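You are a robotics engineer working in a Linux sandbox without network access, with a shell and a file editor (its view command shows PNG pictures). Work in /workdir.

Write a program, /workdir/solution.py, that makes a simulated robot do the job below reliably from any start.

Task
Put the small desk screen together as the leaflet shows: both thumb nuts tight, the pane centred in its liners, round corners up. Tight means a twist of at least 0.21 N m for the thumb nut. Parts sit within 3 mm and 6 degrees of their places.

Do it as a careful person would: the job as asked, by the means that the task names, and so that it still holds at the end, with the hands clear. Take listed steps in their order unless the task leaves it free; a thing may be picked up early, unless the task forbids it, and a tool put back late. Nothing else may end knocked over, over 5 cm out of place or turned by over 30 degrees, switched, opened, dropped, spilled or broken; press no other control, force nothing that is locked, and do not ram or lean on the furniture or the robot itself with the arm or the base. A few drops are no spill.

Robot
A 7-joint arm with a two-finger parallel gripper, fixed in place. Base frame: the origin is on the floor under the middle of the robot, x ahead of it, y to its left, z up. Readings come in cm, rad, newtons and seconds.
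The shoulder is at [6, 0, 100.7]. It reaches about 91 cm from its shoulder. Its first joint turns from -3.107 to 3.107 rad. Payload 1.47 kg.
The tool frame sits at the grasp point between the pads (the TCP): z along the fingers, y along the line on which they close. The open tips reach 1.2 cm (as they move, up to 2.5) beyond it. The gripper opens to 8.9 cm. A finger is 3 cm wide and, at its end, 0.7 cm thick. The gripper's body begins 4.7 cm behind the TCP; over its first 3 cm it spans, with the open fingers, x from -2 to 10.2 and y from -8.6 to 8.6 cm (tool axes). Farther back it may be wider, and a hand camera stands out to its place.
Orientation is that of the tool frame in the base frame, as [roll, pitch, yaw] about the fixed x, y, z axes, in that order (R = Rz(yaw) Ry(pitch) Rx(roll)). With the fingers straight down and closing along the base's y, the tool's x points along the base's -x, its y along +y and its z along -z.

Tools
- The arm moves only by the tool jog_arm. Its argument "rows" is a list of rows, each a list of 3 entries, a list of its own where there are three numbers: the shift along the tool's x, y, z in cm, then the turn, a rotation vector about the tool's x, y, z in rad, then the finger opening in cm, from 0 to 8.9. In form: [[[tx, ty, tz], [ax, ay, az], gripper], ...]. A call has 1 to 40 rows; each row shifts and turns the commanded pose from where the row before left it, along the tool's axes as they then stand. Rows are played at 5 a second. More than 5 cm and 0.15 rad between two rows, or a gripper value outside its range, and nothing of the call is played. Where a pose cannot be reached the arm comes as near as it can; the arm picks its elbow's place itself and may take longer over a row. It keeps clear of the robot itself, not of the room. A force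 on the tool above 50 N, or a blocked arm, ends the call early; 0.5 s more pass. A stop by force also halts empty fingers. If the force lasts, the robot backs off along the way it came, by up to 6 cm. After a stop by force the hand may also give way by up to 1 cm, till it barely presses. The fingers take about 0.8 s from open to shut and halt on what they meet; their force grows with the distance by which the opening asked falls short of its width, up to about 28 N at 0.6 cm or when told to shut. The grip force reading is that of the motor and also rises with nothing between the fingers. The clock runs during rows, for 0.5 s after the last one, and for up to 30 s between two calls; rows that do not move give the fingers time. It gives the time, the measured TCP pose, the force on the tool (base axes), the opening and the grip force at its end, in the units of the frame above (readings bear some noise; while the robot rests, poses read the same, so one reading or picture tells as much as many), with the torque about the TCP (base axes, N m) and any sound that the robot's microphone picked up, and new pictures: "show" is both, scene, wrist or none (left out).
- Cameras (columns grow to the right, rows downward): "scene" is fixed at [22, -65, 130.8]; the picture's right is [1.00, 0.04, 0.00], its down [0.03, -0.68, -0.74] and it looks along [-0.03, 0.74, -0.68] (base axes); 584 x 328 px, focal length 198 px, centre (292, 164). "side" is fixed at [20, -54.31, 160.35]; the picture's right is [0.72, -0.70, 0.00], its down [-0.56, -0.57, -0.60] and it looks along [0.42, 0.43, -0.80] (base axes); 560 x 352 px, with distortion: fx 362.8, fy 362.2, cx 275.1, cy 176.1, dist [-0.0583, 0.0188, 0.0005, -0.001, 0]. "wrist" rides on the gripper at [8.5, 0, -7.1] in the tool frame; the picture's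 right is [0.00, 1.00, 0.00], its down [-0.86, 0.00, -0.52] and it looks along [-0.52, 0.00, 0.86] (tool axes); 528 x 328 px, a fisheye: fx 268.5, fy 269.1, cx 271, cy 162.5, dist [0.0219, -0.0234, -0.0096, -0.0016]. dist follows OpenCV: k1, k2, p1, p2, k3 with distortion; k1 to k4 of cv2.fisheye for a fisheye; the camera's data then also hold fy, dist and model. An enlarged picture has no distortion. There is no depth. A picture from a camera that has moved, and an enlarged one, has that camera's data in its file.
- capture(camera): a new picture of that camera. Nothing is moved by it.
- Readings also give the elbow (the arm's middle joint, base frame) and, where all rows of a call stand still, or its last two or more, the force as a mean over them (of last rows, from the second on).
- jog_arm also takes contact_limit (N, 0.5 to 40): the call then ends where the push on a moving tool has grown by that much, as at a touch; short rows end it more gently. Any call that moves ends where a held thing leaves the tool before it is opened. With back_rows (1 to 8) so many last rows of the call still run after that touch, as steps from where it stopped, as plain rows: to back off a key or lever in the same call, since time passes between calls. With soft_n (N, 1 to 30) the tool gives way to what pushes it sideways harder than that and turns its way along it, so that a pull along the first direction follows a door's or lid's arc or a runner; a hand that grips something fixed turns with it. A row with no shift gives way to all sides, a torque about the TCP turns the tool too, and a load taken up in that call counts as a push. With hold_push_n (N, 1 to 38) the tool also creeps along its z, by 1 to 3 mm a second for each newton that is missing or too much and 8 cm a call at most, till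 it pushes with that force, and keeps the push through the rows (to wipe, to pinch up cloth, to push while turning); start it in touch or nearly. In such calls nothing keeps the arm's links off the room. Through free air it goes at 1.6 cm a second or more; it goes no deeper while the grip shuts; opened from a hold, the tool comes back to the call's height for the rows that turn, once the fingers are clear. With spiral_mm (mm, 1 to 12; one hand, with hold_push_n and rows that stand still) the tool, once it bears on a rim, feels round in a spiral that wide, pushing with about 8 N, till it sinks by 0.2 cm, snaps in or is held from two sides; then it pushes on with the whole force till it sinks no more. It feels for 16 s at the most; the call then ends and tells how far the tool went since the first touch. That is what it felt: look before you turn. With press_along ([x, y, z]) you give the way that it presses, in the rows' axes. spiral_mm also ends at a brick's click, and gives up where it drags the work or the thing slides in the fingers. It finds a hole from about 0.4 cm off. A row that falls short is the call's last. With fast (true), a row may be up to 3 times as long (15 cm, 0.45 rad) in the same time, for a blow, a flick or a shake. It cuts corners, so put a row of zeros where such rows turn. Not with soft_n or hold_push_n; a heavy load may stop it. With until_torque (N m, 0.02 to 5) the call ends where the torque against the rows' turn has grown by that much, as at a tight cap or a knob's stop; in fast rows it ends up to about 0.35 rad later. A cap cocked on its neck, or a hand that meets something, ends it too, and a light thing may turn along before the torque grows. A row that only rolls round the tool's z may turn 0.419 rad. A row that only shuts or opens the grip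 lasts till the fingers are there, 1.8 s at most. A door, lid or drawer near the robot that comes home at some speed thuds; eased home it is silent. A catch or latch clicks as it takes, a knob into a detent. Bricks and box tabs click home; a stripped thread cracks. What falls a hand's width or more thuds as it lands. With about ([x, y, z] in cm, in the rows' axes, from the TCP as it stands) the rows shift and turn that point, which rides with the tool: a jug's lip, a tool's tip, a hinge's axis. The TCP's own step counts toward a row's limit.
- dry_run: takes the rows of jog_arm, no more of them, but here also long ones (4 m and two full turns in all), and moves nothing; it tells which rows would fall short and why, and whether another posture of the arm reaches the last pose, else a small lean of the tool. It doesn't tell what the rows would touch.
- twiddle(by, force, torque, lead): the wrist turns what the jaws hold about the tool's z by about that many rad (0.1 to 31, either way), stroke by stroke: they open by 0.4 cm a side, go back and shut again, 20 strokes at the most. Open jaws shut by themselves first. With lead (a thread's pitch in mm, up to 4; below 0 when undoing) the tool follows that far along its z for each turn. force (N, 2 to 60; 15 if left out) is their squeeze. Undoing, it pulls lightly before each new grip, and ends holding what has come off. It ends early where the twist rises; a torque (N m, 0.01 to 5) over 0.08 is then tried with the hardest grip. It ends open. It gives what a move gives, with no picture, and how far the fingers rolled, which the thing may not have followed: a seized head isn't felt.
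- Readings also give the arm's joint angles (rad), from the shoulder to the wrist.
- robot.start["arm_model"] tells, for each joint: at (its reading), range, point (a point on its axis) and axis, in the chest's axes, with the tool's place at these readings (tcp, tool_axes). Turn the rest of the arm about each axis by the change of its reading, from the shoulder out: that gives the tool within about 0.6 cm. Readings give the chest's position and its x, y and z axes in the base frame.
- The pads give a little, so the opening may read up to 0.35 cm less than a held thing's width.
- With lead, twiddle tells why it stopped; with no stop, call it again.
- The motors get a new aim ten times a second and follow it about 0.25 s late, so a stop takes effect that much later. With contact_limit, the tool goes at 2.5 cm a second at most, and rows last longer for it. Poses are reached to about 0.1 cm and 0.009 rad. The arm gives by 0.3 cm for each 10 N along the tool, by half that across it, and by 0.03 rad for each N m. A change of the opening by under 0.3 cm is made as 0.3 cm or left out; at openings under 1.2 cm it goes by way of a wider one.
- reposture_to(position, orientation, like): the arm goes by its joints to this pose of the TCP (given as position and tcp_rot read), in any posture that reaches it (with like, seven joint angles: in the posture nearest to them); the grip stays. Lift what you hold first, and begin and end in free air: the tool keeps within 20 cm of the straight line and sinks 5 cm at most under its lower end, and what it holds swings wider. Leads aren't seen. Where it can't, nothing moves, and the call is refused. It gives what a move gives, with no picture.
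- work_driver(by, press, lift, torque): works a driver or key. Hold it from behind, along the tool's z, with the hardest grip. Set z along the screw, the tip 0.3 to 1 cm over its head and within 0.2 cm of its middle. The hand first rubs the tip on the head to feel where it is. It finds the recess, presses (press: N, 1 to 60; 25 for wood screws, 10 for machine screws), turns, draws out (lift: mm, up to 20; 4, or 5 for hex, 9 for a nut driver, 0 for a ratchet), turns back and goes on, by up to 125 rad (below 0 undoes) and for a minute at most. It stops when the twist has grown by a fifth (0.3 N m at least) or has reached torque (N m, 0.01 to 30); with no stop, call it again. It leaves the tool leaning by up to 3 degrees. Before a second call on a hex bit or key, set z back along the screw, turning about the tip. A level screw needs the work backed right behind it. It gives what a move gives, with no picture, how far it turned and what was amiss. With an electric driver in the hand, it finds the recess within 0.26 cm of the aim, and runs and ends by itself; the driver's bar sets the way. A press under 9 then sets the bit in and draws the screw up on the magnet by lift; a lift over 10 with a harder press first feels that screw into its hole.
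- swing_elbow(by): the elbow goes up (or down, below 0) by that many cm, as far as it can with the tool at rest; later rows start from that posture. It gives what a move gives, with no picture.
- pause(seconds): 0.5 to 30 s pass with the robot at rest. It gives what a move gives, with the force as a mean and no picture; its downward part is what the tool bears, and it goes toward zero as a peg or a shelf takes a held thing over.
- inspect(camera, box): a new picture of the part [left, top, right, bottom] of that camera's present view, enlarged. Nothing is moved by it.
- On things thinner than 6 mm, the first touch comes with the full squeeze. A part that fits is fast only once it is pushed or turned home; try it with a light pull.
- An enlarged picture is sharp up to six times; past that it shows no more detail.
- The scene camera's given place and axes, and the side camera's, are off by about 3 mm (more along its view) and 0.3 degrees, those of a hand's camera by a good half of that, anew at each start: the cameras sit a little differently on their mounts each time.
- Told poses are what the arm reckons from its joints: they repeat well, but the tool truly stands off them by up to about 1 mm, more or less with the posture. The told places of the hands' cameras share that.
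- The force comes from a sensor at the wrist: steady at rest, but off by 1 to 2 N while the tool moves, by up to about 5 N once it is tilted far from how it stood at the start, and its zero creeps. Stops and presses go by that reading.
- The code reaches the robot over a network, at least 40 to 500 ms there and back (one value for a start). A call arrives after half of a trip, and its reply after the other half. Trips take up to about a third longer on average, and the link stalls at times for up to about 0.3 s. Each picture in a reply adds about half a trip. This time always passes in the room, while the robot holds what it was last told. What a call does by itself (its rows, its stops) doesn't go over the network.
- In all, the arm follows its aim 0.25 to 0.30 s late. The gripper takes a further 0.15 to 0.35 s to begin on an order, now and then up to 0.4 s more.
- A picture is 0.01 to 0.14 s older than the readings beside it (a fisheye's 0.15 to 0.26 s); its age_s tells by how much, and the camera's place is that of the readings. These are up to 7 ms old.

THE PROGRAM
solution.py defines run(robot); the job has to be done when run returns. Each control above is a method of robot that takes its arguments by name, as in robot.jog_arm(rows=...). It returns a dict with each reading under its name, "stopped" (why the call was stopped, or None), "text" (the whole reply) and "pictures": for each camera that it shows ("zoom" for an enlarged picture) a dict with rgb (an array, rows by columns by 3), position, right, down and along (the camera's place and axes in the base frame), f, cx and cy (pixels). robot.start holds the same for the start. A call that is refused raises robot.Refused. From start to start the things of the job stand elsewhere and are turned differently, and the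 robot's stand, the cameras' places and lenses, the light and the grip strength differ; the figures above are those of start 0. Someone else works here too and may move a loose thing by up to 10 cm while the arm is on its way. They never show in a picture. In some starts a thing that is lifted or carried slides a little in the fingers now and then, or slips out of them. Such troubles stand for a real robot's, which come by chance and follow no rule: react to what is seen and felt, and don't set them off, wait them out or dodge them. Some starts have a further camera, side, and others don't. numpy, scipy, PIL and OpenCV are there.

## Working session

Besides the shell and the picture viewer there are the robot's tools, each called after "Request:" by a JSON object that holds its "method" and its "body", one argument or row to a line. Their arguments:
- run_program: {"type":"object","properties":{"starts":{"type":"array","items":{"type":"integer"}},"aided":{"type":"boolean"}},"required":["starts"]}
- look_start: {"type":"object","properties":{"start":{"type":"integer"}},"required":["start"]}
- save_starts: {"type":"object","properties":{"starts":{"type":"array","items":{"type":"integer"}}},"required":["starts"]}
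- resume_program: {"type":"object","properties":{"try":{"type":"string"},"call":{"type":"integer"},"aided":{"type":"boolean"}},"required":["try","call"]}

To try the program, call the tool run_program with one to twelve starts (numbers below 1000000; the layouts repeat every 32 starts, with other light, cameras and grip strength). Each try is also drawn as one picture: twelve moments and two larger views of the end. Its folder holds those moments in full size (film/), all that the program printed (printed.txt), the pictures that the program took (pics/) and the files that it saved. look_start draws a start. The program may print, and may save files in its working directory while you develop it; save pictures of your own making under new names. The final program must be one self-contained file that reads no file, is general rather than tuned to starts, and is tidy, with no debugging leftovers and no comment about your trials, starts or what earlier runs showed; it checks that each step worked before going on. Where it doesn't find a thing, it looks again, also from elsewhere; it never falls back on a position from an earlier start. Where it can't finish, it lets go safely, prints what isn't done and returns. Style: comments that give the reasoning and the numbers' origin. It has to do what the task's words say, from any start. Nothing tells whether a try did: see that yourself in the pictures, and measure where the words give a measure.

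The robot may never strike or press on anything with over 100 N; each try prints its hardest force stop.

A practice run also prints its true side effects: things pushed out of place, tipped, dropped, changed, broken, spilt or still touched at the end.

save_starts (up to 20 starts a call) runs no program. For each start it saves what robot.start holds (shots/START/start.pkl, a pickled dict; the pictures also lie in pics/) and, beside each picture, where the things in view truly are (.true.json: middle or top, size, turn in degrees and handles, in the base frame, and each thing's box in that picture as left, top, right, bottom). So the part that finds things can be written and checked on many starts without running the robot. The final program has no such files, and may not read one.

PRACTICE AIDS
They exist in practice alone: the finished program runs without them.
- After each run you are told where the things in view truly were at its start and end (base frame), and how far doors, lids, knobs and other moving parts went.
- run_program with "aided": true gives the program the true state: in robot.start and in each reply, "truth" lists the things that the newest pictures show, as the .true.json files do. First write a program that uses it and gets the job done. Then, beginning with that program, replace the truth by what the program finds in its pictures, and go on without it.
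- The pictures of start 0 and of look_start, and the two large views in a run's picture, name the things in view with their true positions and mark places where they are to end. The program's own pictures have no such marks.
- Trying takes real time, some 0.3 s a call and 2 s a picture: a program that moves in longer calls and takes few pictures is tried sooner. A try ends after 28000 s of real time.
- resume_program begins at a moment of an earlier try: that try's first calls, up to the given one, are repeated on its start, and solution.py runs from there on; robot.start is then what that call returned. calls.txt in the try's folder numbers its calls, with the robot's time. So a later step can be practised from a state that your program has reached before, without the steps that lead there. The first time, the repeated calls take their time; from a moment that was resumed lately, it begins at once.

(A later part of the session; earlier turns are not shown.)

```bash
cd /workdir && cat src/e_job.py
```

```text
# ------------------------------------------------------------------ the job

# How a part can shift (cm) and turn (rad) in the fingers, in the tool's axes. The flat pads let it
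# turn about their closing line alone. Of the pane, the camera sees only the top edge.
HELD = np.array([0.5, 0.25, 0.5, 0.008, 0.15, 0.008])
HELD_PANE = np.array([0.01, 0.25, 0.01, 0.004, 0.001, 0.008])
# What each part measures between the pads, where it is taken.
WIDTH = {CLAMP: 3.3, NUT: 2.8, LINER: 2.2, PANE: 0.6}
# A liner's home in its clamp, and the pane's on the plate.
POCKET = pose((0, SLOT_Y, SLOT_FLOOR))
PANE_HOME = pose((0, STUD_Y + SLOT_Y, PLATE_TOP + SLOT_FLOOR + LINER_FLOOR))
# The studs are M8, of 1.25 mm pitch, and a nut comes to rest on one 0.75 cm above the flange.
THREAD, PITCH = 0.75, 0.125
# N m: well over the 0.21 that is asked for, and far from stripping such a thread.
TIGHT = 0.3
# Where a fallen part is taken to be turned up: (point, bearing of the closing line, width), in its frame.
HANDLES = {CLAMP: [((0, SLOT_Y, 2.4), 0, 3.3), ((0, SLOT_Y, 3.2), QUARTER, 3.6)],
           NUT: [((0, 0, 1.2), a, 2.8) for a in np.arange(12) * np.pi / 12],
           LINER: [((0, 0, 3.4), 0, 2.2), ((0, 0, 4.0), QUARTER, 1.9)]}


class Hand:
    """Takes parts, puts them down and knows how they sit in the fingers."""

    def __init__(self, arm, scene):
        self.arm, self.scene = arm, scene
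        self.width = 0.0
        self.source = None  # the tool's pose when it took the held part

    @property
    def hold(self):
        """The tool's pose in the frame of the part that it holds."""
        return self.scene.load.pose

    def check_hold(self, fresh=False):
        """Measures how the part sits in the fingers: it may have slid on the way."""
        arm, load = self.arm, self.scene.load
        shape, T = load.shape, arm.tool @ inv(load.pose)
        if shape is PANE:
            picture, loose, pitches = arm.picture(carry(arm.tool, box(-4, 9, -4, 4, -1, 3))), HELD_PANE, [0]
        else:
            picture, loose, pitches = arm.picture(shape.frame(T, 1.2)), HELD, np.arange(-6, 7) * 0.05
        axes, pads = abs(load.pose[:3, :3]), (0, 0, 1.5)
        slack = np.r_[axes @ loose[:3], axes @ loose[3:]]
        starts = [swung(T, carry(arm.tool, pads), arm.tool[:3, 1] * a) for a in pitches]
        fit = locate(PINCHED_LINER if shape is LINER else shape, starts, [picture],
                     grid(T[:3, :3].T, 1.8 * slack[:3], 0.15), 0.15, slack, 5, carry(load.pose, pads))
        show('held', picture, (shape, fit))  # DEV
        if fit.share < 0.6:
            raise Trouble("the %s is not seen in the fingers" % shape.name)
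        change = inv(load.pose) @ inv(fit.pose) @ picture.tool
        log('   in hand change', change[:3, 3], np.degrees(rotvec(change)))  # DEV
        # The black liner is measured best while it still stands; later only a real slide counts.
        if fresh or shape is not LINER or norm(change[:3, 3]) > 0.3 or norm(rotvec(change)) > 0.04:
            load.pose = load.pose @ change

    def take(self, shape, T, G, width, look=True):
        """Comes down on the part at T, with the tool at G in the part's frame, and shuts the fingers."""
        arm = self.arm
        arm.move(raised(T @ G, arm.aim[2, 3] - (T @ G)[2, 3]))
        arm.move(T @ G, guard=6)
        arm.grip(0)
        self.width, self.source, self.scene.load = width, arm.tool, Thing(shape, inv(T) @ arm.tool)
        try:
            # The pads give by up to 0.35 cm.
            if abs(arm.width - width) > 0.4:
                raise Trouble("the %s is not between the fingers" % shape.name)
            if look:
                self.check_hold(fresh=True)
        except Trouble:
            self.let_go(0)
            raise

    def let_go(self, rise):
        arm, scene = self.arm, self.scene
        scene.last_place = carry(arm.tool @ inv(self.hold), scene.load.shape.middle)
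        scene.load = None
        arm.grip(max(self.width, arm.width) + 1.0)
        arm.rise(rise)

    def set_down(self, tool):
        """Lowers the held part, with the tool at about that pose, until it rests, and lets go."""
        arm = self.arm
        if self.scene.load.shape is PANE:
            # It goes back into the slots of its rack, which are 3 cm deep.
            self.swing(tool)
            arm.move(raised(tool, 4), guard=8)
            self.push_in(tool, 3, 0.8)
        else:
            self.scene.travel(raised(tool, 1.5))
            arm.feel(2.5, 4)
        self.let_go(7)

    def fetch(self, shape, grasps, clear):
        """Takes a loose part. `grasps` are (cost, tool pose in the part's frame) pairs.

        The hand stops `clear` above it for a last look, as someone may have moved it.
        """
        arm, scene = self.arm, self.scene
        opening = WIDTH[shape] + 1.2
        for _ in range(6):
            thing = scene.next_loose(shape)
            if lean(thing.pose) > 0.25:
                self.turn_up(thing)
                continue

            def cost(option):
                """Less than 0.6 cm of room counts most, the last joint's ends of travel least."""
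                tool = thing.pose @ option[1]
                return (option[0] + 2 * max(0, 0.6 - scene.room(tool, opening, thing))
                        + 0.3 * (not scene.in_front(tool)) + 0.05 * abs(np.cos(arm.wind(tool) / 2)))

            options = [option for option in grasps if arm.reaches(thing.pose @ option[1], clear + 1)]
            if not options:
                raise Trouble("the %s cannot be reached" % shape.name)
            G = min(options, key=cost)[1]
            arm.opening = opening
            scene.travel(raised(thing.pose @ G, clear))
            picture = scene.picture(shape.frame(thing.pose, 1.5))
            starts = turned(shape, thing.pose, [0] if shape is NUT else [-0.1, 0, 0.1])
            fit = locate(shape, starts, [picture], grid(picture.sight_axes(thing.pose), (1, 1, 0.7), 0.2), 0.2,
                         (1, 1, 0.15, 0.004, 0.004, 0.001 if shape is NUT else 0.2))
            show(shape.name, picture, (shape, fit))  # DEV
            scene.loose.remove(thing)
            scene.last_place = thing.middle
            if fit.share > SURE:
                self.take(shape, fit.pose, G, WIDTH[shape])
                arm.rise(1.0, guard=12)
                return
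        raise Trouble("the %s is not where it was seen" % shape.name)

    def turn_up(self, thing):
        """Stands a fallen part up on the tray; one that lies on its head is first laid on its side."""
        arm, scene, shape = self.arm, self.scene, thing.shape
        scene.loose.remove(thing)
        scene.last_place = thing.middle
        G, width, goal = self.plan_turn(thing)
        log('   turn up', ps(thing.pose), 'tool', ps(thing.pose @ G), '->', ps(goal @ G))  # DEV
        arm.opening = width + 2.0
        scene.travel(arm.within_reach(raised(thing.pose @ G, 5), 0.4))
        self.take(shape, thing.pose, G, width, look=False)
        arm.rise(shape.radius + 2, guard=12)
        self.set_down(goal @ G)

    def plan_turn(self, thing):
        """A grasp, its width and a place on the tray that turn a fallen part about the closing line.

        The hand can't lie flat on the desk, so it leans one way to take the part and the other way to
        put it down. Best is the grasp that has the handle deepest between the pads.
        """
        arm, scene, shape = self.arm, self.scene, thing.shape

        def over_floor(T, G, width):
            floor = lowest(shape, T)
            return (lowest(fingers(width), T @ G) > floor + 0.2 and lowest(BODY, T @ G) > floor + 1.2
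                    and abs((T @ G)[2, 1]) < 0.25)

        def free(tool, width):
            return arm.reaches(tool, 6) and scene.in_front(tool) and scene.room(tool, width + 2) > 0.2

        def awkward(tool):
            """A hand that leans away from the robot is far out of its plain posture."""
            return max(0, -tool[:2, 2] @ (np.cos(arm.bearing(tool)), np.sin(arm.bearing(tool))))

        spots = [scene.tray @ pose(shift, UP * yaw) for shift in grid(LEVEL, (6, 6), 3)
                 for yaw in np.arange(8) * np.pi / 4]
        for rest, _ in RESTS[shape]:
            if lean(rest) > lean(thing.pose) - 0.5:
                continue
            options = []
            for (point, bearing, width), side, tilt, aside, depth in itertools.product(
                    HANDLES[shape], (QUARTER, -QUARTER), np.arange(0, FULL, 0.07), (-0.9, 0, 0.9), (0.3, 0.6, 1)):
                G = grasp(point, bearing + side, width, tilt) @ pose((aside, 0, depth))
                if over_floor(thing.pose, G, width) and over_floor(rest, G, width):
                    options.append((awkward(thing.pose @ G) - min(depth, 1.5 - abs(aside)), G, width))
            for _, G, width in sorted(options, key=lambda option: option[0]):
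                goals = [spot @ rest for spot in spots if free(thing.pose @ G, width) and free(spot @ rest @ G, width)]
                if goals:
                    return G, width, min(goals, key=lambda goal: (
                        2 * awkward(goal @ G) + 0.3 * abs(np.cos(arm.wind(goal @ G) / 2))
                        - min(4, scene.room(goal @ G, width)) + 0.02 * norm(goal[:2, 3] - arm.shoulder[:2])))
        raise Trouble("the fallen %s cannot be turned up" % shape.name)

    def swing(self, goal):
        """Carries the pane to above `goal` on an arc 48 cm from the shoulder, where its ends, which
        swing round, are clear of the things at the back of the desk."""
        arm = self.arm
        # At this height it clears the rack and the liners, which stand 8.2 cm over the desk.
        height = DESK + 10.5 + self.hold[2, 3]
        via = [raised(T, height - T[2, 3]) for T in (arm.aim, goal)]
        for T in via:
            out = T[:2, 3] - arm.shoulder[:2]
            T[:2, 3] -= out * max(0, 1 - 48 / norm(out))
        arm.move(arm.within_reach(raised(goal, height - goal[2, 3]), 0.8), via=via)

    def two_views(self, hover, aside, points, blockers=()):
        """Pictures of a place from both sides of a hovering pose, with the hand turned as it will
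        be when it puts the part in: the camera's error is then the same for part and place."""
        pictures = []
        for side in (1, -1):
            T = self.arm.within_reach(hover @ pose((0, side * aside, 0)), 0.4)
            if pictures:
                self.arm.move(T)
            else:
                self.scene.travel(T)
            pictures.append(self.scene.picture(points, blockers))
        return pictures

    def lower(self, home, entry, within, gap=0.6):
        """Puts the held part in at `home`; it begins to engage `entry` above it, and is lined up `gap`
        above that. It counts as in once it meets firm ground `within` cm of its height there."""
        arm = self.arm
        self.check_hold()
        goal = arm.leaning(home @ self.hold, home[:3, 3], entry + gap + 0.25)
        arm.move(arm.within_reach(raised(goal, arm.aim[2, 3] - goal[2, 3]), 0.3))
        arm.settle(raised(goal, entry + gap), inv(self.hold)[:3, 3])
        self.push_in(goal, entry, within)

    def push_in(self, goal, entry, within):
        """Feels the tool down to `goal`, giving way to where the part is pushed by what it meets."""
        arm, origin = self.arm, inv(self.hold)[:3, 3]
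        free, left = arm.force, arm.tool[2, 3] - goal[2, 3]
        for _ in range(5):
            side = (arm.force - free) * (1, 1, 0)
            if norm(side) > 1:
                arm.play([pose(side * 0.1 / norm(side)) @ raised(arm.aim, 0.1)])
            # 4 N finds a rim gently; farther in, 6 N overcomes the friction on the way.
            arm.feel(left + 0.5, 4 if left > entry - 0.5 else 6)
            before, left = left, arm.tool[2, 3] - goal[2, 3]
            log('TOUCH left', left, arm.force - free)  # DEV
            if left < within:
                return
            if before - left < 0.15:
                # The rubber liners grip, and need a firmer push than a hole over a stud.
                arm.spiral(12 if self.scene.load.shape in (LINER, PANE) else 6, 3)
                log('SPIRAL left', arm.tool[:3, 3] - goal[:3, 3], np.degrees(rotvec(arm.tool @ inv(goal))))  # DEV
                # The spiral lets the tool turn, so it is set square again before it goes on.
                left = arm.tool[2, 3] - goal[2, 3] + 0.4
                arm.move(pose(carry(arm.tool, origin) - carry(goal, origin) + 0.4 * UP) @ goal, guard=20)
        raise Trouble("the %s does not go in" % self.scene.load.shape.name)


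def fit_near(shape, T, pictures, pivot, span=0.6, turn=0.03):
    """The fit of a thing that should stand within `span` cm and `turn` rad of T."""
    fit = locate(shape, [T], pictures, grid(np.eye(3), (span, span, min(span, 0.31)), 0.15), 0.15,
                 (span, span, 0.3, 0.004, 0.004, turn), pivot=pivot)
    for picture in pictures: show('at_' + shape.name, picture, (shape, fit))  # DEV
    log('   vs expected', ps(inv(T) @ fit.pose))  # DEV
    return fit


def measure(shape, T, pictures, pivot, **spread):
    """Its pose. The held part and the fingers hide some of it, so a likely fit has to do."""
    fit = fit_near(shape, T, pictures, pivot, **spread)
    if fit.share < LIKELY:
        raise Trouble("the %s is not where it was" % shape.name)
    return fit.pose


class Placed(Thing):
    """A part that was put in: its pose is its home, `hold` the grasp that put it there."""

    def __init__(self, shape, home, hold):
        super().__init__(shape, home)
        self.hold, self.mends = hold, 0
        # For a nut: where the stud's axis lies in its frame, and how far it still has to go down.
        self.axis, self.height = None, THREAD


class Job:
    """The leaflet's steps. Each has a `put` that brings the part in, and a `check` that tells
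    whether it sits right, and mends what it can if it doesn't."""

    def __init__(self, robot):
        self.robot = robot
        self.arm = Arm(robot)
        self.scene = Scene(self.arm)
        self.hand = Hand(self.arm, self.scene)

    def release(self, home, rise=0):
        self.scene.placed = Placed(self.scene.load.shape, home, self.hand.hold)
        self.hand.let_go(rise)

    def look_at_placed(self, height, blockers=()):
        """A picture of the placed part from `height` above the pose in which the hand left it."""
        arm, placed = self.arm, self.scene.placed
        arm.opening = WIDTH[placed.shape] + 1
        tool = placed.pose @ placed.hold
        if norm((tool - arm.aim)[:2, 3]) < 1.5:
            arm.rise(tool[2, 3] + height - arm.aim[2, 3])
        else:
            self.scene.travel(arm.within_reach(raised(tool, height), 0.4))
        return self.scene.picture(placed.shape.frame(placed.pose, 1.5), blockers)

    def fit_placed(self, picture):
        """How high the placed part stands over its home, up to 1.5 cm."""
        shape, home = self.scene.placed.shape, self.scene.placed.pose
< truncated lines 300-311 >
...           shape, self.scene.placed = self.scene.placed.shape, None
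            raise Trouble("the %s is not in its place" % shape.name)

    def take_again(self, T, opening):
        """Takes the placed part, which stands at T, as it was held before."""
        arm, placed = self.arm, self.scene.placed
        placed.mends += 1
        arm.grip(opening)
        tool = arm.leaning(T @ placed.hold, T[:3, 3], 1)
        if norm((tool - arm.aim)[:2, 3]) > 2:
            self.scene.travel(arm.within_reach(raised(tool, 6), 0.4))
        self.hand.take(placed.shape, T, inv(T) @ tool, WIDTH[placed.shape], look=False)

    # ---- 1: a clamp over each stud, between the ribs

    def put_clamp(self, seat):
        arm, scene, hand = self.arm, self.scene, self.hand
        # By the block under the slot, with the camera over the hole; leaning only if the reach needs it.
        grasps = [(abs(t), grasp((0, 5.7, 1.5), -QUARTER, WIDTH[CLAMP], t)) for t in np.arange(-0.2, 0.5, 0.02)]
        hand.fetch(CLAMP, [g for g in grasps if arm.reaches(scene.plate @ seat @ g[1], 3.7)], 6)
        place = scene.plate @ seat
        pictures = hand.two_views(raised(place @ hand.hold, 3.5), 3.5, carry(place, box(-4, 4, -3, 9, 0, 3)))
        scene.plate = measure(PLATE, scene.plate, pictures, carry(seat, 2 * UP))
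        hand.lower(scene.plate @ seat, STUD_TOP, 0.5)
        self.release(scene.plate @ seat)

    def check_clamp(self, seat):
        """The ribs leave the clamp 0.15 cm a side. With one edge on a rib it is rolled by 0.08 rad."""
        arm, home = self.arm, self.scene.placed.pose
        picture = self.look_at_placed(6.5)
        shifts = grid(picture.sight_axes(home), (0.31, 0.31, 0.5), 0.15)
        fits = {roll: locate(CLAMP, [home @ pose(UP * 1.7 * abs(roll), (0, roll, 0))], [picture], shifts, 0.15,
                             (0.3, 0.3, 0.3, 0.01, 0.01, 0.03)) for roll in (0, -0.08, 0.08)}
        roll = max(fits, key=lambda roll: fits[roll].share)
        show('placed', picture, (CLAMP, fits[roll]))  # DEV
        log('   rolls', {r: round(f.share, 2) for r, f in fits.items()})  # DEV
        log('   PLACED off', ps(inv(home) @ fits[roll].pose))  # DEV
        picture.blockers.append((CLAMP, fits[roll].pose))
        plate = fit_near(PLATE, self.scene.plate, [picture], carry(seat, 2 * UP))
        self.require(fits[roll].share > 0.6 and plate.share > LIKELY)
        if not roll:
            return True
        # Lifted clear of the rib, it is turned about the stud toward its low side, less each time.
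        self.take_again(home, WIDTH[CLAMP] + 1.8)
        turn = -np.sign(roll) * 0.02 * 0.7 ** (self.scene.placed.mends - 1)
        arm.rise(0.5, guard=12)
        arm.move(swung(arm.aim, home[:3, 3], UP * turn), guard=10)
        arm.feel(1.5, 5)
        self.scene.placed.pose = home @ pose(turn=UP * turn)
        self.hand.let_go(0)
        return False

    # ---- 2: a thumb nut on each stud

    def put_nut(self, seat):
        arm, scene, hand = self.arm, self.scene, self.hand
        hand.fetch(NUT, [(tilt, grasp((0, 0, 0.6), side, WIDTH[NUT], tilt))
                         for side in np.arange(12) * np.pi / 6 for tilt in (0, 0.1, 0.2)], 3.5)
        clamp = scene.plate @ seat
        # The nut is round, so the hand is free to turn its camera to the robot's side, off the leaflet.
        side = -QUARTER if clamp[0, 1] > 0 else QUARTER
        scene.load.pose = pose(turn=UP * (side - np.arctan2(hand.hold[1, 0], hand.hold[0, 0]))) @ hand.hold
        pictures = hand.two_views(raised(clamp @ hand.hold, 7.2), 3, carry(clamp, box(-3.5, 3.5, -3, 3, 0, 2.5)))
        clamp = measure(CLAMP, clamp, pictures, UP)
        for picture in pictures:
            picture.blockers.append((CLAMP, raised(clamp, -0.25)))
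        stud = measure(STUD, clamp, pictures, 2 * UP, span=0.15, turn=0.001)
        hand.lower(raised(stud, FLANGE + THREAD), STUD_TOP - FLANGE - THREAD, 0.3)
        # The stud has centred the nut, and the nut the fingers: that is the axis as the arm reckons it.
        axis = carry(arm.tool, (0, 0, fingertip(WIDTH[NUT]) + 0.6))
        self.release(raised(stud, FLANGE))
        scene.placed.axis = carry(inv(stud), axis) * (1, 1, 0)

    def check_nut(self, seat):
        """Turns the nut until it is tight, and looks that it is down on the flange."""
        placed = self.scene.placed
        tight = self.screw_down()
        picture = self.look_at_placed(3.5, [(CLAMP, raised(placed.pose, -FLANGE - 0.25))])
        height = self.fit_placed(picture)
        if tight and height < 0.3:
            return True
        # One that spins without going down never took the thread; one that jams is undone by a turn.
        self.require(tight or height < THREAD - 0.15)
        placed.height = float(np.clip(height, 0, THREAD))
        if tight:
            self.twiddle(-FULL)
        return False

    def screw_down(self):
        """True once the twist has risen to TIGHT, within twice the turns that the thread needs.

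        It goes stroke by stroke, so that each begins on the stud's axis, at the nut's height, and with
        the camera on the robot's side.
        """
        stroke = 1.8
        for _ in range(int(2 * THREAD / PITCH * FULL / stroke)):
            if "twist at the wrist rose" in self.twiddle(stroke):
                return True
        return False

    def twiddle(self, angle):
        arm, placed = self.arm, self.scene.placed
        base = carry(placed.pose, placed.axis) + UP * placed.height
        # The stroke lies next to the nearer end of the last joint's travel, 0.3 rad short of it.
        wind = 2.1 if arm.wind(arm.tool) < np.pi else FULL - 0.3
        tool = grasp(base + UP * (NUT_TOP - 0.6), arm.bearing(placed.pose) + np.pi + wind, WIDTH[NUT])
        tool = arm.leaning(tool, base, 0)
        arm.opening = WIDTH[NUT] + 1
        if norm((tool - arm.aim)[:3, 3]) > 1.5:
            self.scene.travel(tool, wind)
        else:
            arm.move(tool, wind=wind)
        reply = arm.note(self.robot.twiddle(by=angle, lead=np.sign(angle) * 10 * PITCH, torque=TIGHT))
        arm.aim = arm.tool.copy()
        placed.height = float(np.clip(placed.height - angle / FULL * PITCH, 0, THREAD))
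        return reply["text"]

    # ---- 3: a liner in each clamp

    def put_liner(self, seat):
        arm, scene, hand = self.arm, self.scene, self.hand
        clamp = scene.plate @ seat
        # By its ends, high enough for the tips to stay above the clamp, with the camera on the robot's side.
        side = -QUARTER if clamp[0, 1] > 0 else QUARTER
        tilt = next((t for t in np.arange(0, 0.4, 0.02)
                     if arm.reaches(clamp @ POCKET @ grasp((0, 0, 3.8), side, WIDTH[LINER], t), 4.8)), 0.4)
        hand.fetch(LINER, [(t - tilt, grasp((0, 0, 3.8 + 1.3 * t), way, WIDTH[LINER], t))
                           for way in (-QUARTER, QUARTER) for t in tilt + np.arange(0, 0.2, 0.04)], 3.5)
        if hand.hold[1, 0] * side < 0:
            scene.load.pose = pose(turn=UP * np.pi) @ hand.hold
        pictures = hand.two_views(raised(clamp @ POCKET @ hand.hold, 5.2), 3.2,
                                  carry(clamp, box(-2.5, 2.5, 2, 8.5, 1, 7)), [(NUT, raised(clamp, FLANGE))])
        home = measure(CLAMP, clamp, pictures, (0, SLOT_Y, 6)) @ POCKET
        hand.lower(home, CLAMP_TOP - SLOT_FLOOR, 0.4)
        self.release(home)

    def check_liner(self, seat):
        home = self.scene.placed.pose
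        height = self.fit_placed(self.look_at_placed(3, [(CLAMP, home @ inv(POCKET))]))
        if height < 0.2:
            return True
        self.take_again(raised(home, height), WIDTH[LINER] + 1.2)
        self.arm.feel(height + 0.8, 15)
        self.hand.let_go(0)
        return False

    # ---- 4: the pane into the liners

    def pane_grasps(self):
        """Grasps on the middle of the top edge, as deep as the hand's body allows, the least leaning first."""
        for tilt in np.arange(0, 0.9, 0.04):
            depth = min(lowest(BODY, grasp((0, 0, 0), 0, WIDTH[PANE], tilt)) - 1.2, 5.0)
            for side in (0, np.pi):
                back = min(depth, 2.0) * np.tan(tilt) * np.cos(side)
                yield grasp((-back, 0, PANE_TOP - depth), side, WIDTH[PANE], tilt)

    def pane_home(self, G):
        """The pane's home for a grasp: of its two ways round, the one that is easier to reach."""
        homes = [self.scene.plate @ PANE_HOME @ pose(turn=UP * a) for a in (0, np.pi)]
        return max(homes, key=lambda home: self.arm.spare(raised(home @ G, 5)))

    def fetch_pane(self):
        arm, scene = self.arm, self.scene
        T = scene.find_again(PANE, scene.pane.pose)
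        scene.pane = Thing(PANE, T)
        G = next((G for G in self.pane_grasps()
                  if arm.reaches(T @ G, 6) and arm.reaches(self.pane_home(G) @ G, 5)), None)
        if G is None:
            raise Trouble("the pane cannot be reached")
        # A last look from just above it and a little to one side, where the camera sees its face.
        arm.opening = 3.5
        hover = raised(T @ G, PANE_TOP + 1 - lowest(fingers(3.5), G))
        scene.travel(max((hover @ pose((0, y, 0)) for y in (-2.5, 2.5)), key=arm.spare))
        picture = scene.picture()
        fit = locate(PANE, turned(PANE, T, (-0.02, 0, 0.02)), [picture], grid([T[:3, 1]], [0.6], 0.2), 0.2,
                     (0.03, 0.5, 0.1, 0.02, 0.004, 0.03))
        show('pane_near', picture, (PANE, fit))  # DEV
        log('   vs expected', ps(inv(T) @ fit.pose), 'tilt', np.degrees(np.pi - lean(G)))  # DEV
        if fit.share < LIKELY:
            raise Trouble("the pane is not where it was")
        self.hand.take(PANE, fit.pose, G, WIDTH[PANE])
        arm.move(raised(arm.aim, 5), guard=15)

    def put_pane(self, _):
        scene, hand = self.scene, self.hand
        self.fetch_pane()
        holders = joined("pair of clamps", scene.mounted)
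        hand.swing(self.pane_home(hand.hold) @ hand.hold)
        pictures = hand.two_views(self.arm.aim, 4.5, holders.frame(scene.plate, 1))
        scene.plate = measure(holders, scene.plate, pictures, carry(PANE_HOME, 3 * UP))
        home = self.pane_home(hand.hold)
        # The wide gap allows for a pane that hangs a few degrees askew, which the camera can't see.
        hand.lower(home, LINER_TOP - LINER_FLOOR, 0.8, gap=1.2)
        self.arm.feel(1.0, 7)
        scene.pane = Thing(PANE, home)
        self.release(home, 7)

    def check_pane(self, _):
        """Measures the pane against the plate in one picture from the side, and centres it if need be."""
        arm, scene, home = self.arm, self.scene, self.scene.placed.pose
        scene.view(carry(home, 5 * UP), 36, scene.facing(home), 0.8)
        picture = scene.picture(np.vstack([PANE.frame(home, 2), PLATE.frame(scene.plate, 1)]),
                                [(joined("holders", scene.mounted), scene.plate)])
        fit = locate(PANE, [home], [picture], grid(home[:3, [0, 2]].T, (3, 1), 0.3), 0.3,
                     (3, 0.2, 0.5, 0.02, 0.03, 0.01))
        show('pane_in', picture, (PANE, fit))  # DEV
        self.require(fit.share > SURE)
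        picture.blockers[0] = (PANE, fit.pose)
        plate = measure(scene.assembly(), scene.plate, [picture], PANE_HOME[:3, 3])
        off = inv(home) @ scene.plate @ inv(plate) @ fit.pose
        log('   PANE off', ps(off), np.degrees(rotvec(off)))  # DEV
        # Half of the 0.3 cm that is allowed; the other half is for the error of this measure.
        if abs(off[0, 3]) < 0.15 and off[2, 3] + STUD_X * abs(off[2, 0]) < 0.3:
            return True
        self.take_again(home @ pose((off[0, 3] / 2, 0, 0)), 3.5)
        arm.rise(0.6, guard=15)
        arm.move(pose(-off[0, 3] * home[:3, 0]) @ arm.aim, guard=10)
        arm.feel(1.6 + max(0, off[2, 3]), 8 + 2 * scene.placed.mends)
        self.hand.let_go(7)
        return False

    # ---- the whole

    def empty_hand(self):
        """Puts a part that is still held back where it was taken, and lifts the open hand."""
        arm, scene, hand = self.arm, self.scene, self.hand
        if scene.load and (scene.placed or arm.grip(0) < 0.3):
            hand.let_go(0)
        if scene.load:
            arm.rise(5, guard=20)
            hand.set_down(hand.source)
        arm.grip(min(OPEN, arm.width + 1))
        arm.rise(6)

    def recover(self):
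        """Gets back to a known state: an empty hand, and the plate's place seen anew."""
        scene = self.scene
        self.empty_hand()
        before, scene.plate = scene.plate, scene.find_again(scene.assembly(), scene.plate)
        if scene.placed and norm(scene.plate[:3, 3] - before[:3, 3]) > 1:
            scene.placed.pose = scene.plate @ inv(before) @ scene.placed.pose

    def carry_out(self, put, check, seat):
        """Does one step until its check is passed."""
        trouble = None
        for _ in range(10):
            try:
                if trouble:
                    self.recover()
                    trouble = None
                if not self.scene.placed:
                    put(seat)
                if check(seat):
                    self.scene.placed = None
                    return
            except Trouble as error:
                print("Trouble: %s." % error)
                log(self.arm.reply['text'].replace('\n', ' | '))  # DEV
                trouble = error
        raise trouble or Trouble("the part could not be made to sit right")

    def steps(self):
        """(name, put, check, seat, what is then mounted on the seat) in the leaflet's order."""
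        kinds = ((self.put_clamp, self.check_clamp, CLAMP, np.eye(4)),
                 (self.put_nut, self.check_nut, NUT, pose(UP * FLANGE)),
                 (self.put_liner, self.check_liner, LINER, POCKET))
        return [("%s %d" % (shape.name, k + 1), put, check, seat, [(shape, seat @ place)])
                for put, check, shape, place in kinds for k, seat in enumerate(SEATS)
                ] + [("pane", self.put_pane, self.check_pane, None, [])]

    def stop_safely(self):
        arm = self.arm
        try:
            self.empty_hand()
        except (Trouble, self.robot.Refused):
            # The part can't be brought back: it is lowered until it rests, and left there.
            if self.scene.load:
                arm.feel(15, 5)
            arm.grip(OPEN)
            arm.rise(8)


def run(robot):
    job = Job(robot)
    steps = job.steps()
    try:
        steps = dev_stage(job, steps)  # DEV
        job.scene.survey()
        while steps:
            _, put, check, seat, mounted = steps[0]
            job.carry_out(put, check, seat)
            job.scene.mounted += mounted
            steps.pop(0)
        print("The screen is put together.")
    except (Trouble, robot.Refused) as error:
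        print("Stopped: %s. Not done: %s." % (error, ", ".join(step[0] for step in steps)))
        with contextlib.suppress(Trouble, robot.Refused):
            job.stop_safely()
```

```bash
cd /workdir && sed -n 294,316p src/e_job.py && cat src/b_vision.py && cat build.sh dev/debug.py lg.sh tr.sh dev/reach.py
```

```text
            self.scene.travel(arm.within_reach(raised(tool, height), 0.4))
        return self.scene.picture(placed.shape.frame(placed.pose, 1.5), blockers)

    def fit_placed(self, picture):
        """How high the placed part stands over its home, up to 1.5 cm."""
        shape, home = self.scene.placed.shape, self.scene.placed.pose
        span, turn = (0.46, 0.001) if shape is NUT else (0.31, 0.05)
        fit = locate(shape, [raised(home, h) for h in np.arange(-0.15, 1.6, 0.15)], [picture],
                     grid(LEVEL, (span, span), 0.15), 0.15, (0.3, 0.3, 1, 0.02, 0.02, turn))
        show('placed', picture, (shape, fit))  # DEV
        log('   PLACED off', ps(inv(home) @ fit.pose))  # DEV
        self.require(fit.share > 0.6)
        return fit.pose[2, 3] - home[2, 3]

    def require(self, in_place):
        """A placed part that isn't in its place counts as a loose one again, to be looked for."""
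        if not in_place:
            shape, self.scene.placed = self.scene.placed.shape, None
            raise Trouble("the %s is not in its place" % shape.name)

    def take_again(self, T, opening):
        """Takes the placed part, which stands at T, as it was held before."""
        arm, placed = self.arm, self.scene.placed


# ------------------------------------------------------------------ pictures

class Picture:
    """A picture with its camera; `blockers` are (shape, pose) pairs that may hide things in it."""

    def __init__(self, data, blockers=()):
        self.data, self.blockers = data, list(blockers)
        self.pose = np.eye(4)
        axes = np.array([data["right"], data["down"], data["along"]], float).T
        self.pose[:3, :3] = Rotation.from_matrix(axes).as_matrix()
        self.pose[:3, 3] = self.eye = np.array(data["position"], float)
        self.rgb = np.asarray(data["rgb"])
        self.size = np.array(self.rgb.shape[1::-1])
        self.focal = np.array([data["f"], data.get("fy", data["f"])])
        self.centre = np.array([data["cx"], data["cy"]])
        # A gamma of 0.6 lifts the edges of the black liners to the level of the others.
        self.tone = 255 * (self.rgb.astype(np.float32) / 255) ** np.float32(0.6)
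        self.smooth = cv2.GaussianBlur(self.tone, (0, 0), 1.0)
        steps = norm(self.smooth[1:-1:3, 2::3][:, :-1] - self.smooth[1:-1:3, :-2:3][:, :-1], 2) / 2
        self.grain = max(0.4, float(np.median(steps)))
        self.mask = np.ones(self.rgb.shape[:2], np.uint8)
        self.fields = {}

    def cover(self, shape, T):
        """Blanks out a thing in the foreground, whose strong edges belong to no part."""
        self.blockers.append((shape, T))
        for solid in shape.solids:
            hull = cv2.convexHull(self.project(carry(T, solid)).clip(-1e4, 1e4).astype(np.int32))
            cv2.fillConvexPoly(self.mask, hull, 0)
            cv2.polylines(self.mask, [hull], True, 0, 5)

    def project(self, points, camera=None):
        camera = self.pose if camera is None else camera
        local = (np.asarray(points, float) - camera[:3, 3]) @ camera[:3, :3]
        xy, z = local[..., :2], local[..., 2:]
        model, k = self.data.get("model"), self.data.get("dist")
        if model == "fisheye":
            r = norm(xy, -1)[..., None].clip(1e-9)
            a = np.arctan2(r, z)
            xy = xy / r * a * (1 + k[0] * a ** 2 + k[1] * a ** 4 + k[2] * a ** 6 + k[3] * a ** 8)
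        else:
            xy = xy / z.clip(1e-3)
            if k is not None:
                r2 = (xy ** 2).sum(-1)[..., None].clip(max=2)
                xy = xy * (1 + k[0] * r2 + k[1] * r2 ** 2 + k[4] * r2 ** 3)
        return xy * self.focal + self.centre

    def inside(self, pixels, border=3):
        return ((pixels > border) & (pixels < self.size - 1 - border)).all(-1)

    def scale(self, point):
        """Pixels per cm at a point."""
        return self.focal[0] / norm(point - self.eye)

    def sight_axes(self, T):
        """Two level axes and the sight line to a pose: along that, its picture only grows or shrinks."""
        return [*LEVEL, (T[:3, 3] - self.eye) / norm(T[:3, 3] - self.eye)]

    def clear(self, points):
        """Which points lie in the picture and are not hidden by a blocker, grown by 0.2 cm."""
        free = self.inside(self.project(points))
        for shape, T in self.blockers:
            back = inv(T)
            free &= ~shape.hides(carry(back, points), carry(back, self.eye), 0.2)
        return free

    def edges(self, shape, T, cull=True):
        """The shape's edge samples that should show: points (own frame), pixels and normals,
        and what part of its whole outline they are. Without `cull` only the shape itself hides any."""
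        whole = shape.outline(carry(inv(T), self.eye))
        chosen = whole[self.clear(carry(T, shape.points[whole]))] if cull else whole
        points = shape.points[chosen]
        pixels = self.project(carry(T, points))
        along = self.project(carry(T, points + 0.02 * shape.tangents[chosen])) - pixels
        length = norm(along, 1)
        # An edge that is seen nearly end-on has no direction in the picture.
        keep = length > 0.3 * 0.02 * self.scale(carry(T, shape.middle))
        normals = along[keep, ::-1] * (-1, 1) / length[keep, None]
        return points[keep], pixels[keep], normals, len(chosen) / max(1, len(whole))

    def field(self, blur):
        """Edge strength (0 to 1) times the edge's doubled angle, as two channels.

        Doubling makes it blind to which side is brighter, which on metal changes with the light.
        """
        blur = max(0.7, round(blur * 2) / 2)
        if blur not in self.fields:
            inner = min(blur, 1.5)
            tone = cv2.GaussianBlur(self.tone, (0, 0), inner)
            gx, gy = cv2.Sobel(tone, -1, 1, 0) / 8, cv2.Sobel(tone, -1, 0, 1) / 8
            xx, yy, xy = (gx * gx).sum(2), (gy * gy).sum(2), (gx * gy).sum(2)
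            total = xx + yy + (2 + 2 * self.grain) ** 2
            field = np.dstack([(xx - yy) / total, 2 * xy / total])
            self.fields[blur] = cv2.GaussianBlur(field * self.mask[..., None], (0, 0), blur)
        return self.fields[blur]

    def find_edges(self, pixels, normals, span):
        """Along each normal, the offset (px) of the best edge within `span`, and its contrast."""
        offsets = np.arange(-np.ceil(span) - 1, np.ceil(span) + 1.1, 0.5)
        line = pixels[:, None] + offsets[None, :, None] * normals[:, None]
        aside = (normals[:, ::-1] * (-1.5, 1.5))[:, None]
        profile = sum(lookup(self.smooth, line + k * aside) for k in (-1, 0, 1)) / 3
        slope = norm(profile[:, 2:] - profile[:, :-2], 2)
        offsets = offsets[2:-2]
        peak = (slope[:, 1:-1] >= slope[:, :-2]) & (slope[:, 1:-1] > slope[:, 2:])
        merit = np.sqrt(slope[:, 1:-1]) * peak * np.exp(-(offsets / span) ** 2)
        best, row = merit.argmax(1), np.arange(len(pixels))
        before, at, after = (slope[row, best + k] for k in range(3))
        shift = 0.25 * (before - after) / np.minimum(before - 2 * at + after, -1e-6)
        return offsets[best] + shift.clip(-0.25, 0.25), at * peak[row, best]


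def lookup(image, pixels, border=cv2.BORDER_REPLICATE):
    pixels = pixels.astype(np.float32)
    return cv2.remap(image, pixels[..., 0], pixels[..., 1], cv2.INTER_LINEAR, borderMode=border)


def nudged(T, pivot, step):
    """T shifted by step[:3] and turned by step[3:] about `pivot`, all in T's own frame."""
    return T @ pose(pivot + step[:3], step[3:]) @ pose(-pivot)


def scan(shape, starts, pictures, shifts, step, wide=False):
    """Edge agreement of each pose in `starts` under each of `shifts` (base frame).

    In a `wide` scan the shifts are so long that what is hidden at the start says nothing of the rest.
    """
    scores = np.zeros((len(starts), len(shifts)))
    for row, T in zip(scores, starts):
        count = 0
        for picture in pictures:
            points, _, normals, part = picture.edges(shape, T, not wide)
            if len(points) < 10:
                continue
            some = np.linspace(0, len(points) - 1, min(80 if wide else 150, len(points))).astype(int)
            nx, ny = normals[some].T
            field = picture.field(0.45 * step * picture.scale(carry(T, shape.middle)))
            found = lookup(field, picture.project(carry(T, points[some])[None] + shifts[:, None]),
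                           cv2.BORDER_CONSTANT)
            row += min(1, 1.5 * part) * (found[..., 0] @ (nx * nx - ny * ny) + found[..., 1] @ (2 * nx * ny))
            count += len(some)
        row /= count + 10
    return scores


def grid(axes, spans, step):
    """Shifts on a grid along the given axes, each out to its span."""
    ranges = [np.arange(-np.floor(s / step), np.floor(s / step) + 0.5) * step for s in spans]
    return np.stack(np.meshgrid(*ranges), -1).reshape(-1, len(spans)) @ np.asarray(axes, float)


class Fit:
    """A fitted pose; `share` of the `count` edge samples in view lie on edges of the pictures."""

    def __init__(self, T, share, count):
        self.pose, self.share, self.count = T, share, count


def refine(shape, T, pictures, slack, span=0.2, prior=None, pivot=None):
    """Moves the pose until the shape's edges lie on those of the pictures.

    `slack` holds the six spreads (cm, rad; in the shape's frame, about `pivot`) by which the pose
    may differ from `prior`. The search narrows from `span` cm to two pixels.
    """
    pivot = shape.middle if pivot is None else np.asarray(pivot, float)
    prior = T if prior is None else prior
    stiffness = 1 / np.asarray(slack, float)
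    hits = count = 0
    for narrowing in (1, 0.7, 0.5, 0.35, 0.25, 0.15, 0):
        slopes, gaps, weights, hits, count = [], [], [], 0, 0
        for picture in pictures:
            points, pixels, normals, _ = picture.edges(shape, T)
            if len(points) < 5:
                continue
            reach = max(2.0, narrowing * span * picture.scale(carry(T, pivot)))
            gap, contrast = picture.find_edges(pixels, normals, reach)
            trust = contrast ** 2 / (contrast ** 2 + (2 + 2 * picture.grain) ** 2)
            moved = [picture.project(carry(nudged(T, pivot, 1e-4 * e), points)) for e in np.eye(6)]
            slopes.append(np.stack([((m - pixels) * normals).sum(1) / 1e-4 for m in moved], 1) / reach)
            gaps.append(gap / reach)
            weights.append(trust)
            hits += ((abs(gap) < 1.5) & (contrast > 1 + 2.5 * picture.grain)).sum()
            count += len(points)
        if count < 10:
            return Fit(T, 0.0, count)
        J, gap, trust = np.vstack(slopes), np.concatenate(gaps), np.concatenate(weights)
        off = inv(prior @ pose(pivot)) @ T @ pose(pivot)
        off = np.r_[off[:3, 3], rotvec(off)]
        step = np.zeros(6)
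        for _ in range(4):
            # Neighbouring samples err alike, so all of them count as about 30 readings.
            w = trust / (1 + ((gap - J @ step) / 0.35) ** 2) * min(1, 30 / count) / 0.25 ** 2
            step = np.linalg.solve(J.T @ (J * w[:, None]) + np.diag(stiffness ** 2),
                                   J.T @ (w * gap) - stiffness ** 2 * off)
        T = nudged(T, pivot, step)
    return Fit(T, hits / count, count)


def locate(shape, starts, pictures, shifts, step, slack, tries=3, pivot=None):
    """The best fit that grows out of the best few cells of a scan."""
    scores = scan(shape, starts, pictures, shifts, step)
    fits = []
    for _ in range(tries):
        i, j = np.unravel_index(scores.argmax(), scores.shape)
        if scores[i, j] < -1:
            break
        fits.append(refine(shape, pose(shifts[j]) @ starts[i], pictures, slack, 1.5 * step, pivot=pivot))
        scores[max(0, i - 1):i + 2, norm(shifts - shifts[j], 1) < 2.1 * step] = -2
    return max(fits, key=lambda fit: fit.share)


def turned(shape, T, angles):
    """T turned about the vertical through the shape's middle by each of the angles."""
    return [swung(T, carry(T, shape.middle), UP * a) for a in angles]


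def search(shape, rests, pictures, centre, spans, step, turns, slack, tries=10):
    """Fits of a shape anywhere on a level rectangle, the best first, one for each place.

    `rests` are its ways to lie at the origin, and each may be turned by up to `turns` rad.
    Which edges show depends on the place, so the rectangle is scanned tile by tile.
    """
    angles = np.linspace(0, turns, int(turns * shape.radius / (1.3 * step)) + 1, endpoint=False)
    poses = [pose(turn=UP * a) @ rest for rest in rests for a in angles]
    half = int(min(10, 7 / step))
    shifts = grid(LEVEL, ((half + 0.1) * step,) * 2, step)
    counts = np.ceil(np.asarray(spans) / ((half + 0.5) * step))
    cells = []
    for tile in np.ndindex(*counts.astype(int)):
        origin = centre + (tile - (counts - 1) / 2) * (2 * half + 1) * step @ LEVEL
        scores = scan(shape, [pose(origin) @ T for T in poses], pictures, shifts, step, wide=True)
        cells += [(scores[i, j], origin + shifts[j], poses[i]) for j, i in enumerate(scores.argmax(0))]
    cells.sort(key=lambda cell: -cell[0])
    places, fits = [], []
    for _, place, T in cells:
        if len(places) < tries and all(norm(place - other) > 2.1 * step for other in places):
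            places.append(place)
            # The scan is too coarse to tell a thing's front from its back: try both.
            near = [a + b for a in (0, np.pi) if a < turns or not a
                    for b in np.array([-0.6, 0, 0.6] if turns else [0]) * step / shape.radius]
            fit = locate(shape, turned(shape, pose(place) @ T, near), pictures,
                         grid(LEVEL, (step, step), step / 2), step / 2, slack, 2)
            # A sliver at the border matches any straight line: two thirds have to be in view.
            fit.share *= min(1, 1.5 * max(picture.edges(shape, fit.pose)[3] for picture in pictures))
            fits.append(fit)
    kept = []
    for fit in sorted(fits, key=lambda fit: -fit.share):
        if all(norm(carry(fit.pose, shape.middle) - carry(other.pose, shape.middle)) > 0.6 * shape.radius
               for other in kept):
            kept.append(fit)
    return kept
#!/bin/sh
# build.sh dev [extra.py] | stage N [extra.py] | final
cd /workdir
cat src/a_geom.py src/b_vision.py src/c_arm.py src/d_scene.py src/e_job.py > lib.py
case $1 in
 dev) cat lib.py $2 dev/debug.py > solution.py;;
 stage) (cat lib.py; echo "STAGE=$2"; cat $3 dev/debug.py) > solution.py;;
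 final) grep -v '# DEV$' lib.py > solution.py;;
esac
python3 -m py_compile solution.py && wc -l solution.py


# ---- development hooks
import pickle,sys
np.set_printoptions(precision=2,suppress=True,linewidth=220)
PICS=[];VERBOSE=globals().get("VERBOSE",True)
def ps(T): return f"{T[:3,3].round(2).tolist()} yaw {np.degrees(heading(T)):.1f} lean {np.degrees(lean(T)):.1f}"
def log(*a): print(*[round(float(x),2) if isinstance(x,float) else x for x in a],flush=True)
class Spy:
    def __init__(s,r):
        s.r=r;s.start=r.start;s.Refused=r.Refused;s.n=0
        if 'arm_model' not in r.start or 'wrist' not in r.start.get('pictures',{}):
            s.start=dict(r.start);s.start.update(r.pause(seconds=.5));s.start['pictures']=r.capture(camera='wrist')['pictures']
            s.start['arm_model']={'at': [1.13481, -0.281, -0.54751, 2.07258, -0.15062, 1.31476, -2.49826], 'range': [[-3.05433, 3.05433], [-2.02458, 2.05949], [-3.05433, 3.05433], [-0.05236, 3.15905], [-3.05433, 3.05433], [-1.65806, 3.10669], [-3.05433, 3.05433]], 'point': [[6.0, 0.0, 0.0], [6.0, 0.0, 0.0], [2.57, -7.37, 28.15], [6.87, -4.62, 29.39], [35.62, 15.5, 28.09], [35.62, 15.5, 28.09], [41.69, 20.04, 18.38]], 'axis': [[0.0, 0.0, 1.0], [-0.9065, 0.4223, 0.0], [-0.1171, -0.2514, 0.9608], [-0.5627, 0.8139, 0.1444], [0.7738, 0.5801, -0.2545], [-0.6, 0.8, -0.0008], [-0.0006, -0.0014, -1.0]], 'slides': [False, False, False, False, False, False, False], 'tcp': [41.69, 20.02, 3.4], 'tool_axes': [[-1.0, -0.0003, 0.0006], [-0.0003, 1.0, -0.0014], [-0.0006, -0.0014, -1.0]]}
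    def __getattr__(s,name):
        f=getattr(s.r,name)
        def call(**k):
            s.n+=1;o=f(**k)
            if VERBOSE and "position" in o and name not in('capture','inspect'):
                extra=[x for x in o['text'].split('\n') if not x.startswith(('t:','position','tcp_rot','wrist_','width','grip_f','joint','elbow','chest'))]
                opt={a:b for a,b in k.items() if a not in('rows','like','position','orientation')}
                if name!='jog_arm' or opt or extra and 'mean force' not in extra[0] or VERBOSE>1: print(f"  #{s.n} {name[:4]} n={len(k.get('rows',[]))} {opt or ''} t={o['t']} p={o['position']} F={o['wrist_force']} T={o['wrist_torque']} w={o['width']} g={o['grip_force']} q3,7={o['joint angles'][2]:.1f},{o['joint angles'][6]:.1f}",extra or '',flush=True)
            return o
        return call
def overlay(pic,items,text=''):
    im=pic.tone.clip(0,255).astype(np.uint8).copy()
    for k,(shape,T) in enumerate(items):
        for u in pic.edges(shape,T)[1]: cv2.circle(im,(int(u[0]*16),int(u[1]*16)),12,[(255,0,0),(0,200,0),(0,80,255)][k%3],-1,cv2.LINE_AA,4)
    cv2.putText(im,text,(3,im.shape[0]-6),0,.5,(255,0,255),2)
    return im
NAMES={}
def show(tag,pic,*fits):
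    n=len(PICS)
    PICS.append(dict(tag=tag,data=pic.data,tool=getattr(pic,'tool',None),width=getattr(pic,'width',None),fits=[(s.name,f.pose,f.share,f.count) for s,f in fits],blockers=[(s.name,T) for s,T in pic.blockers]))
    cv2.imwrite(f'o{n:03d}_{tag}.jpg',overlay(pic,[(s,f.pose) for s,f in fits],f'{n} {tag} '+' '.join(f'{f.share:.2f}' for s,f in fits))[:,:,::-1])
    for s,f in fits: log(f'FIT {n} {tag} {s.name} {ps(f.pose)} share {f.share:.2f} n {f.count}')
_run=run
def run(robot):
    sys.stdout=open('log.txt','w')
    try: _run(Spy(robot))
    except Exception:
        import traceback;traceback.print_exc(file=sys.stdout)
    finally: pickle.dump(PICS,open('pics.pkl','wb'))
def dev_stage(job,steps):
    n=globals().get('STAGE',0);sc=job.scene
    if n:
        sc.mounted=[m for s in steps[:n] for m in s[4]]
        fb=sc.find_big;asm=sc.assembly()
        sc.find_big=lambda *sh: fb(*[asm if s is PLATE else s for s in sh])
    if 'dev_extra' in globals(): steps=dev_extra(job,steps[n:]) or steps[n:]
    else: steps=steps[n:]
    return steps
#!/bin/sh
sed 's/the force on the tool changed by as much.*got/contact/; s/q3,7=/q/; s/; the commanded pose is now the measured one//' /workdir/runs/$1/log.txt | cut -c1-${2:-200} | grep -v '^ *File\|~~~\|\^^^'
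#!/bin/sh
# tr.sh RUN [before] [width]: the log round each trouble
sed 's/the force on the tool changed by as much.*got/contact/; s/q3,7=/q/; s/; the commanded pose is now the measured one//; s/ | joint angles.*chest axes: \[\[[^|]*//' /workdir/runs/$1/log.txt | grep -v '^ *File\|~~~\|\^^^\|twid' | grep -m${4:-2} -B${2:-8} -A1 'Trouble\|Error' | cut -c1-${3:-230}
import sys,json,glob,pickle
sys.path.insert(0,'/workdir')
from lib import *
import lib
lib.log=lambda *a:None
np.set_printoptions(precision=2,suppress=True,linewidth=200)
def truth(s):
    T={}
    for f in glob.glob(f'/workdir/shots/{s}/**/*.true.json',recursive=True):
        d=json.load(open(f)); d=d if isinstance(d,list) else d.get('things',d)
        for t in d: T.setdefault(t['name'],t)
    return T
class R: pass
def job(s):
    r=R(); r.start=pickle.load(open(f'/workdir/shots/{s}/start.pkl','rb')); j=Job(r); T=truth(s)
    p,q=T['screen foot plate'],T['frosted pane']
    j.scene.plate=flat(*p['centre'][:2],75.2,np.radians(p['yaw'])); j.scene.pane=Thing(PANE,flat(*q['centre'][:2],76.2,np.radians(q['yaw'])))
    return j
if __name__=='__main__':
  for s in range(32):
    j=job(s);a=j.arm;T=j.scene.pane.pose
    rows=[(np.degrees(np.pi-lean(G)),a.spare(T@G),a.spare(raised(T@G,6)),a.spare(j.pane_home(G)@G),a.spare(raised(j.pane_home(G)@G,5))) for G in j.pane_grasps()]
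    rows=np.array(rows); ok=rows[:,1:].min(1)>0.7
    best=rows[rows[:,1:].min(1).argmax()]
    print(s,'first',rows[ok][0] if ok.any() else None,'best',best, j.robot.start['position'],j.robot.start['joint angles'][:3])
```

```bash
cd /workdir && ls runs | tail -30 && ls shots | head -50 && ls dev && nproc && free -g
```

```text
008_start8
009_start2
010_start2
011_start2
012_start2
013_start2
014_start2
015_start2
016_start1
016_start3
016_start4
016_start5
016_start6
016_start7
017_start0
017_start10
017_start11
017_start12
017_start13
017_start14
017_start8
017_start9
018_start0
018_start1
018_start10
018_start13
018_start14
018_start3
018_start8
018_start9
0
1
10
11
12
13
14
15
16
17
18
19
2
20
21
22
23
24
25
26
27
28
29
3
30
31
4
5
6
7
8
9
base.py
debug.py
exp1.py
exp2.py
exp3.py
fit0.py
mont.py
parfit.py
pp.py
reach.py
resume.py
sheet.py
t_liner.py
t_plate.py
t_search.py
truth.py
2
               total        used        free      shared  buff/cache   available
Mem:               3           0           3           0           0           3
Swap:              0           0           0
```

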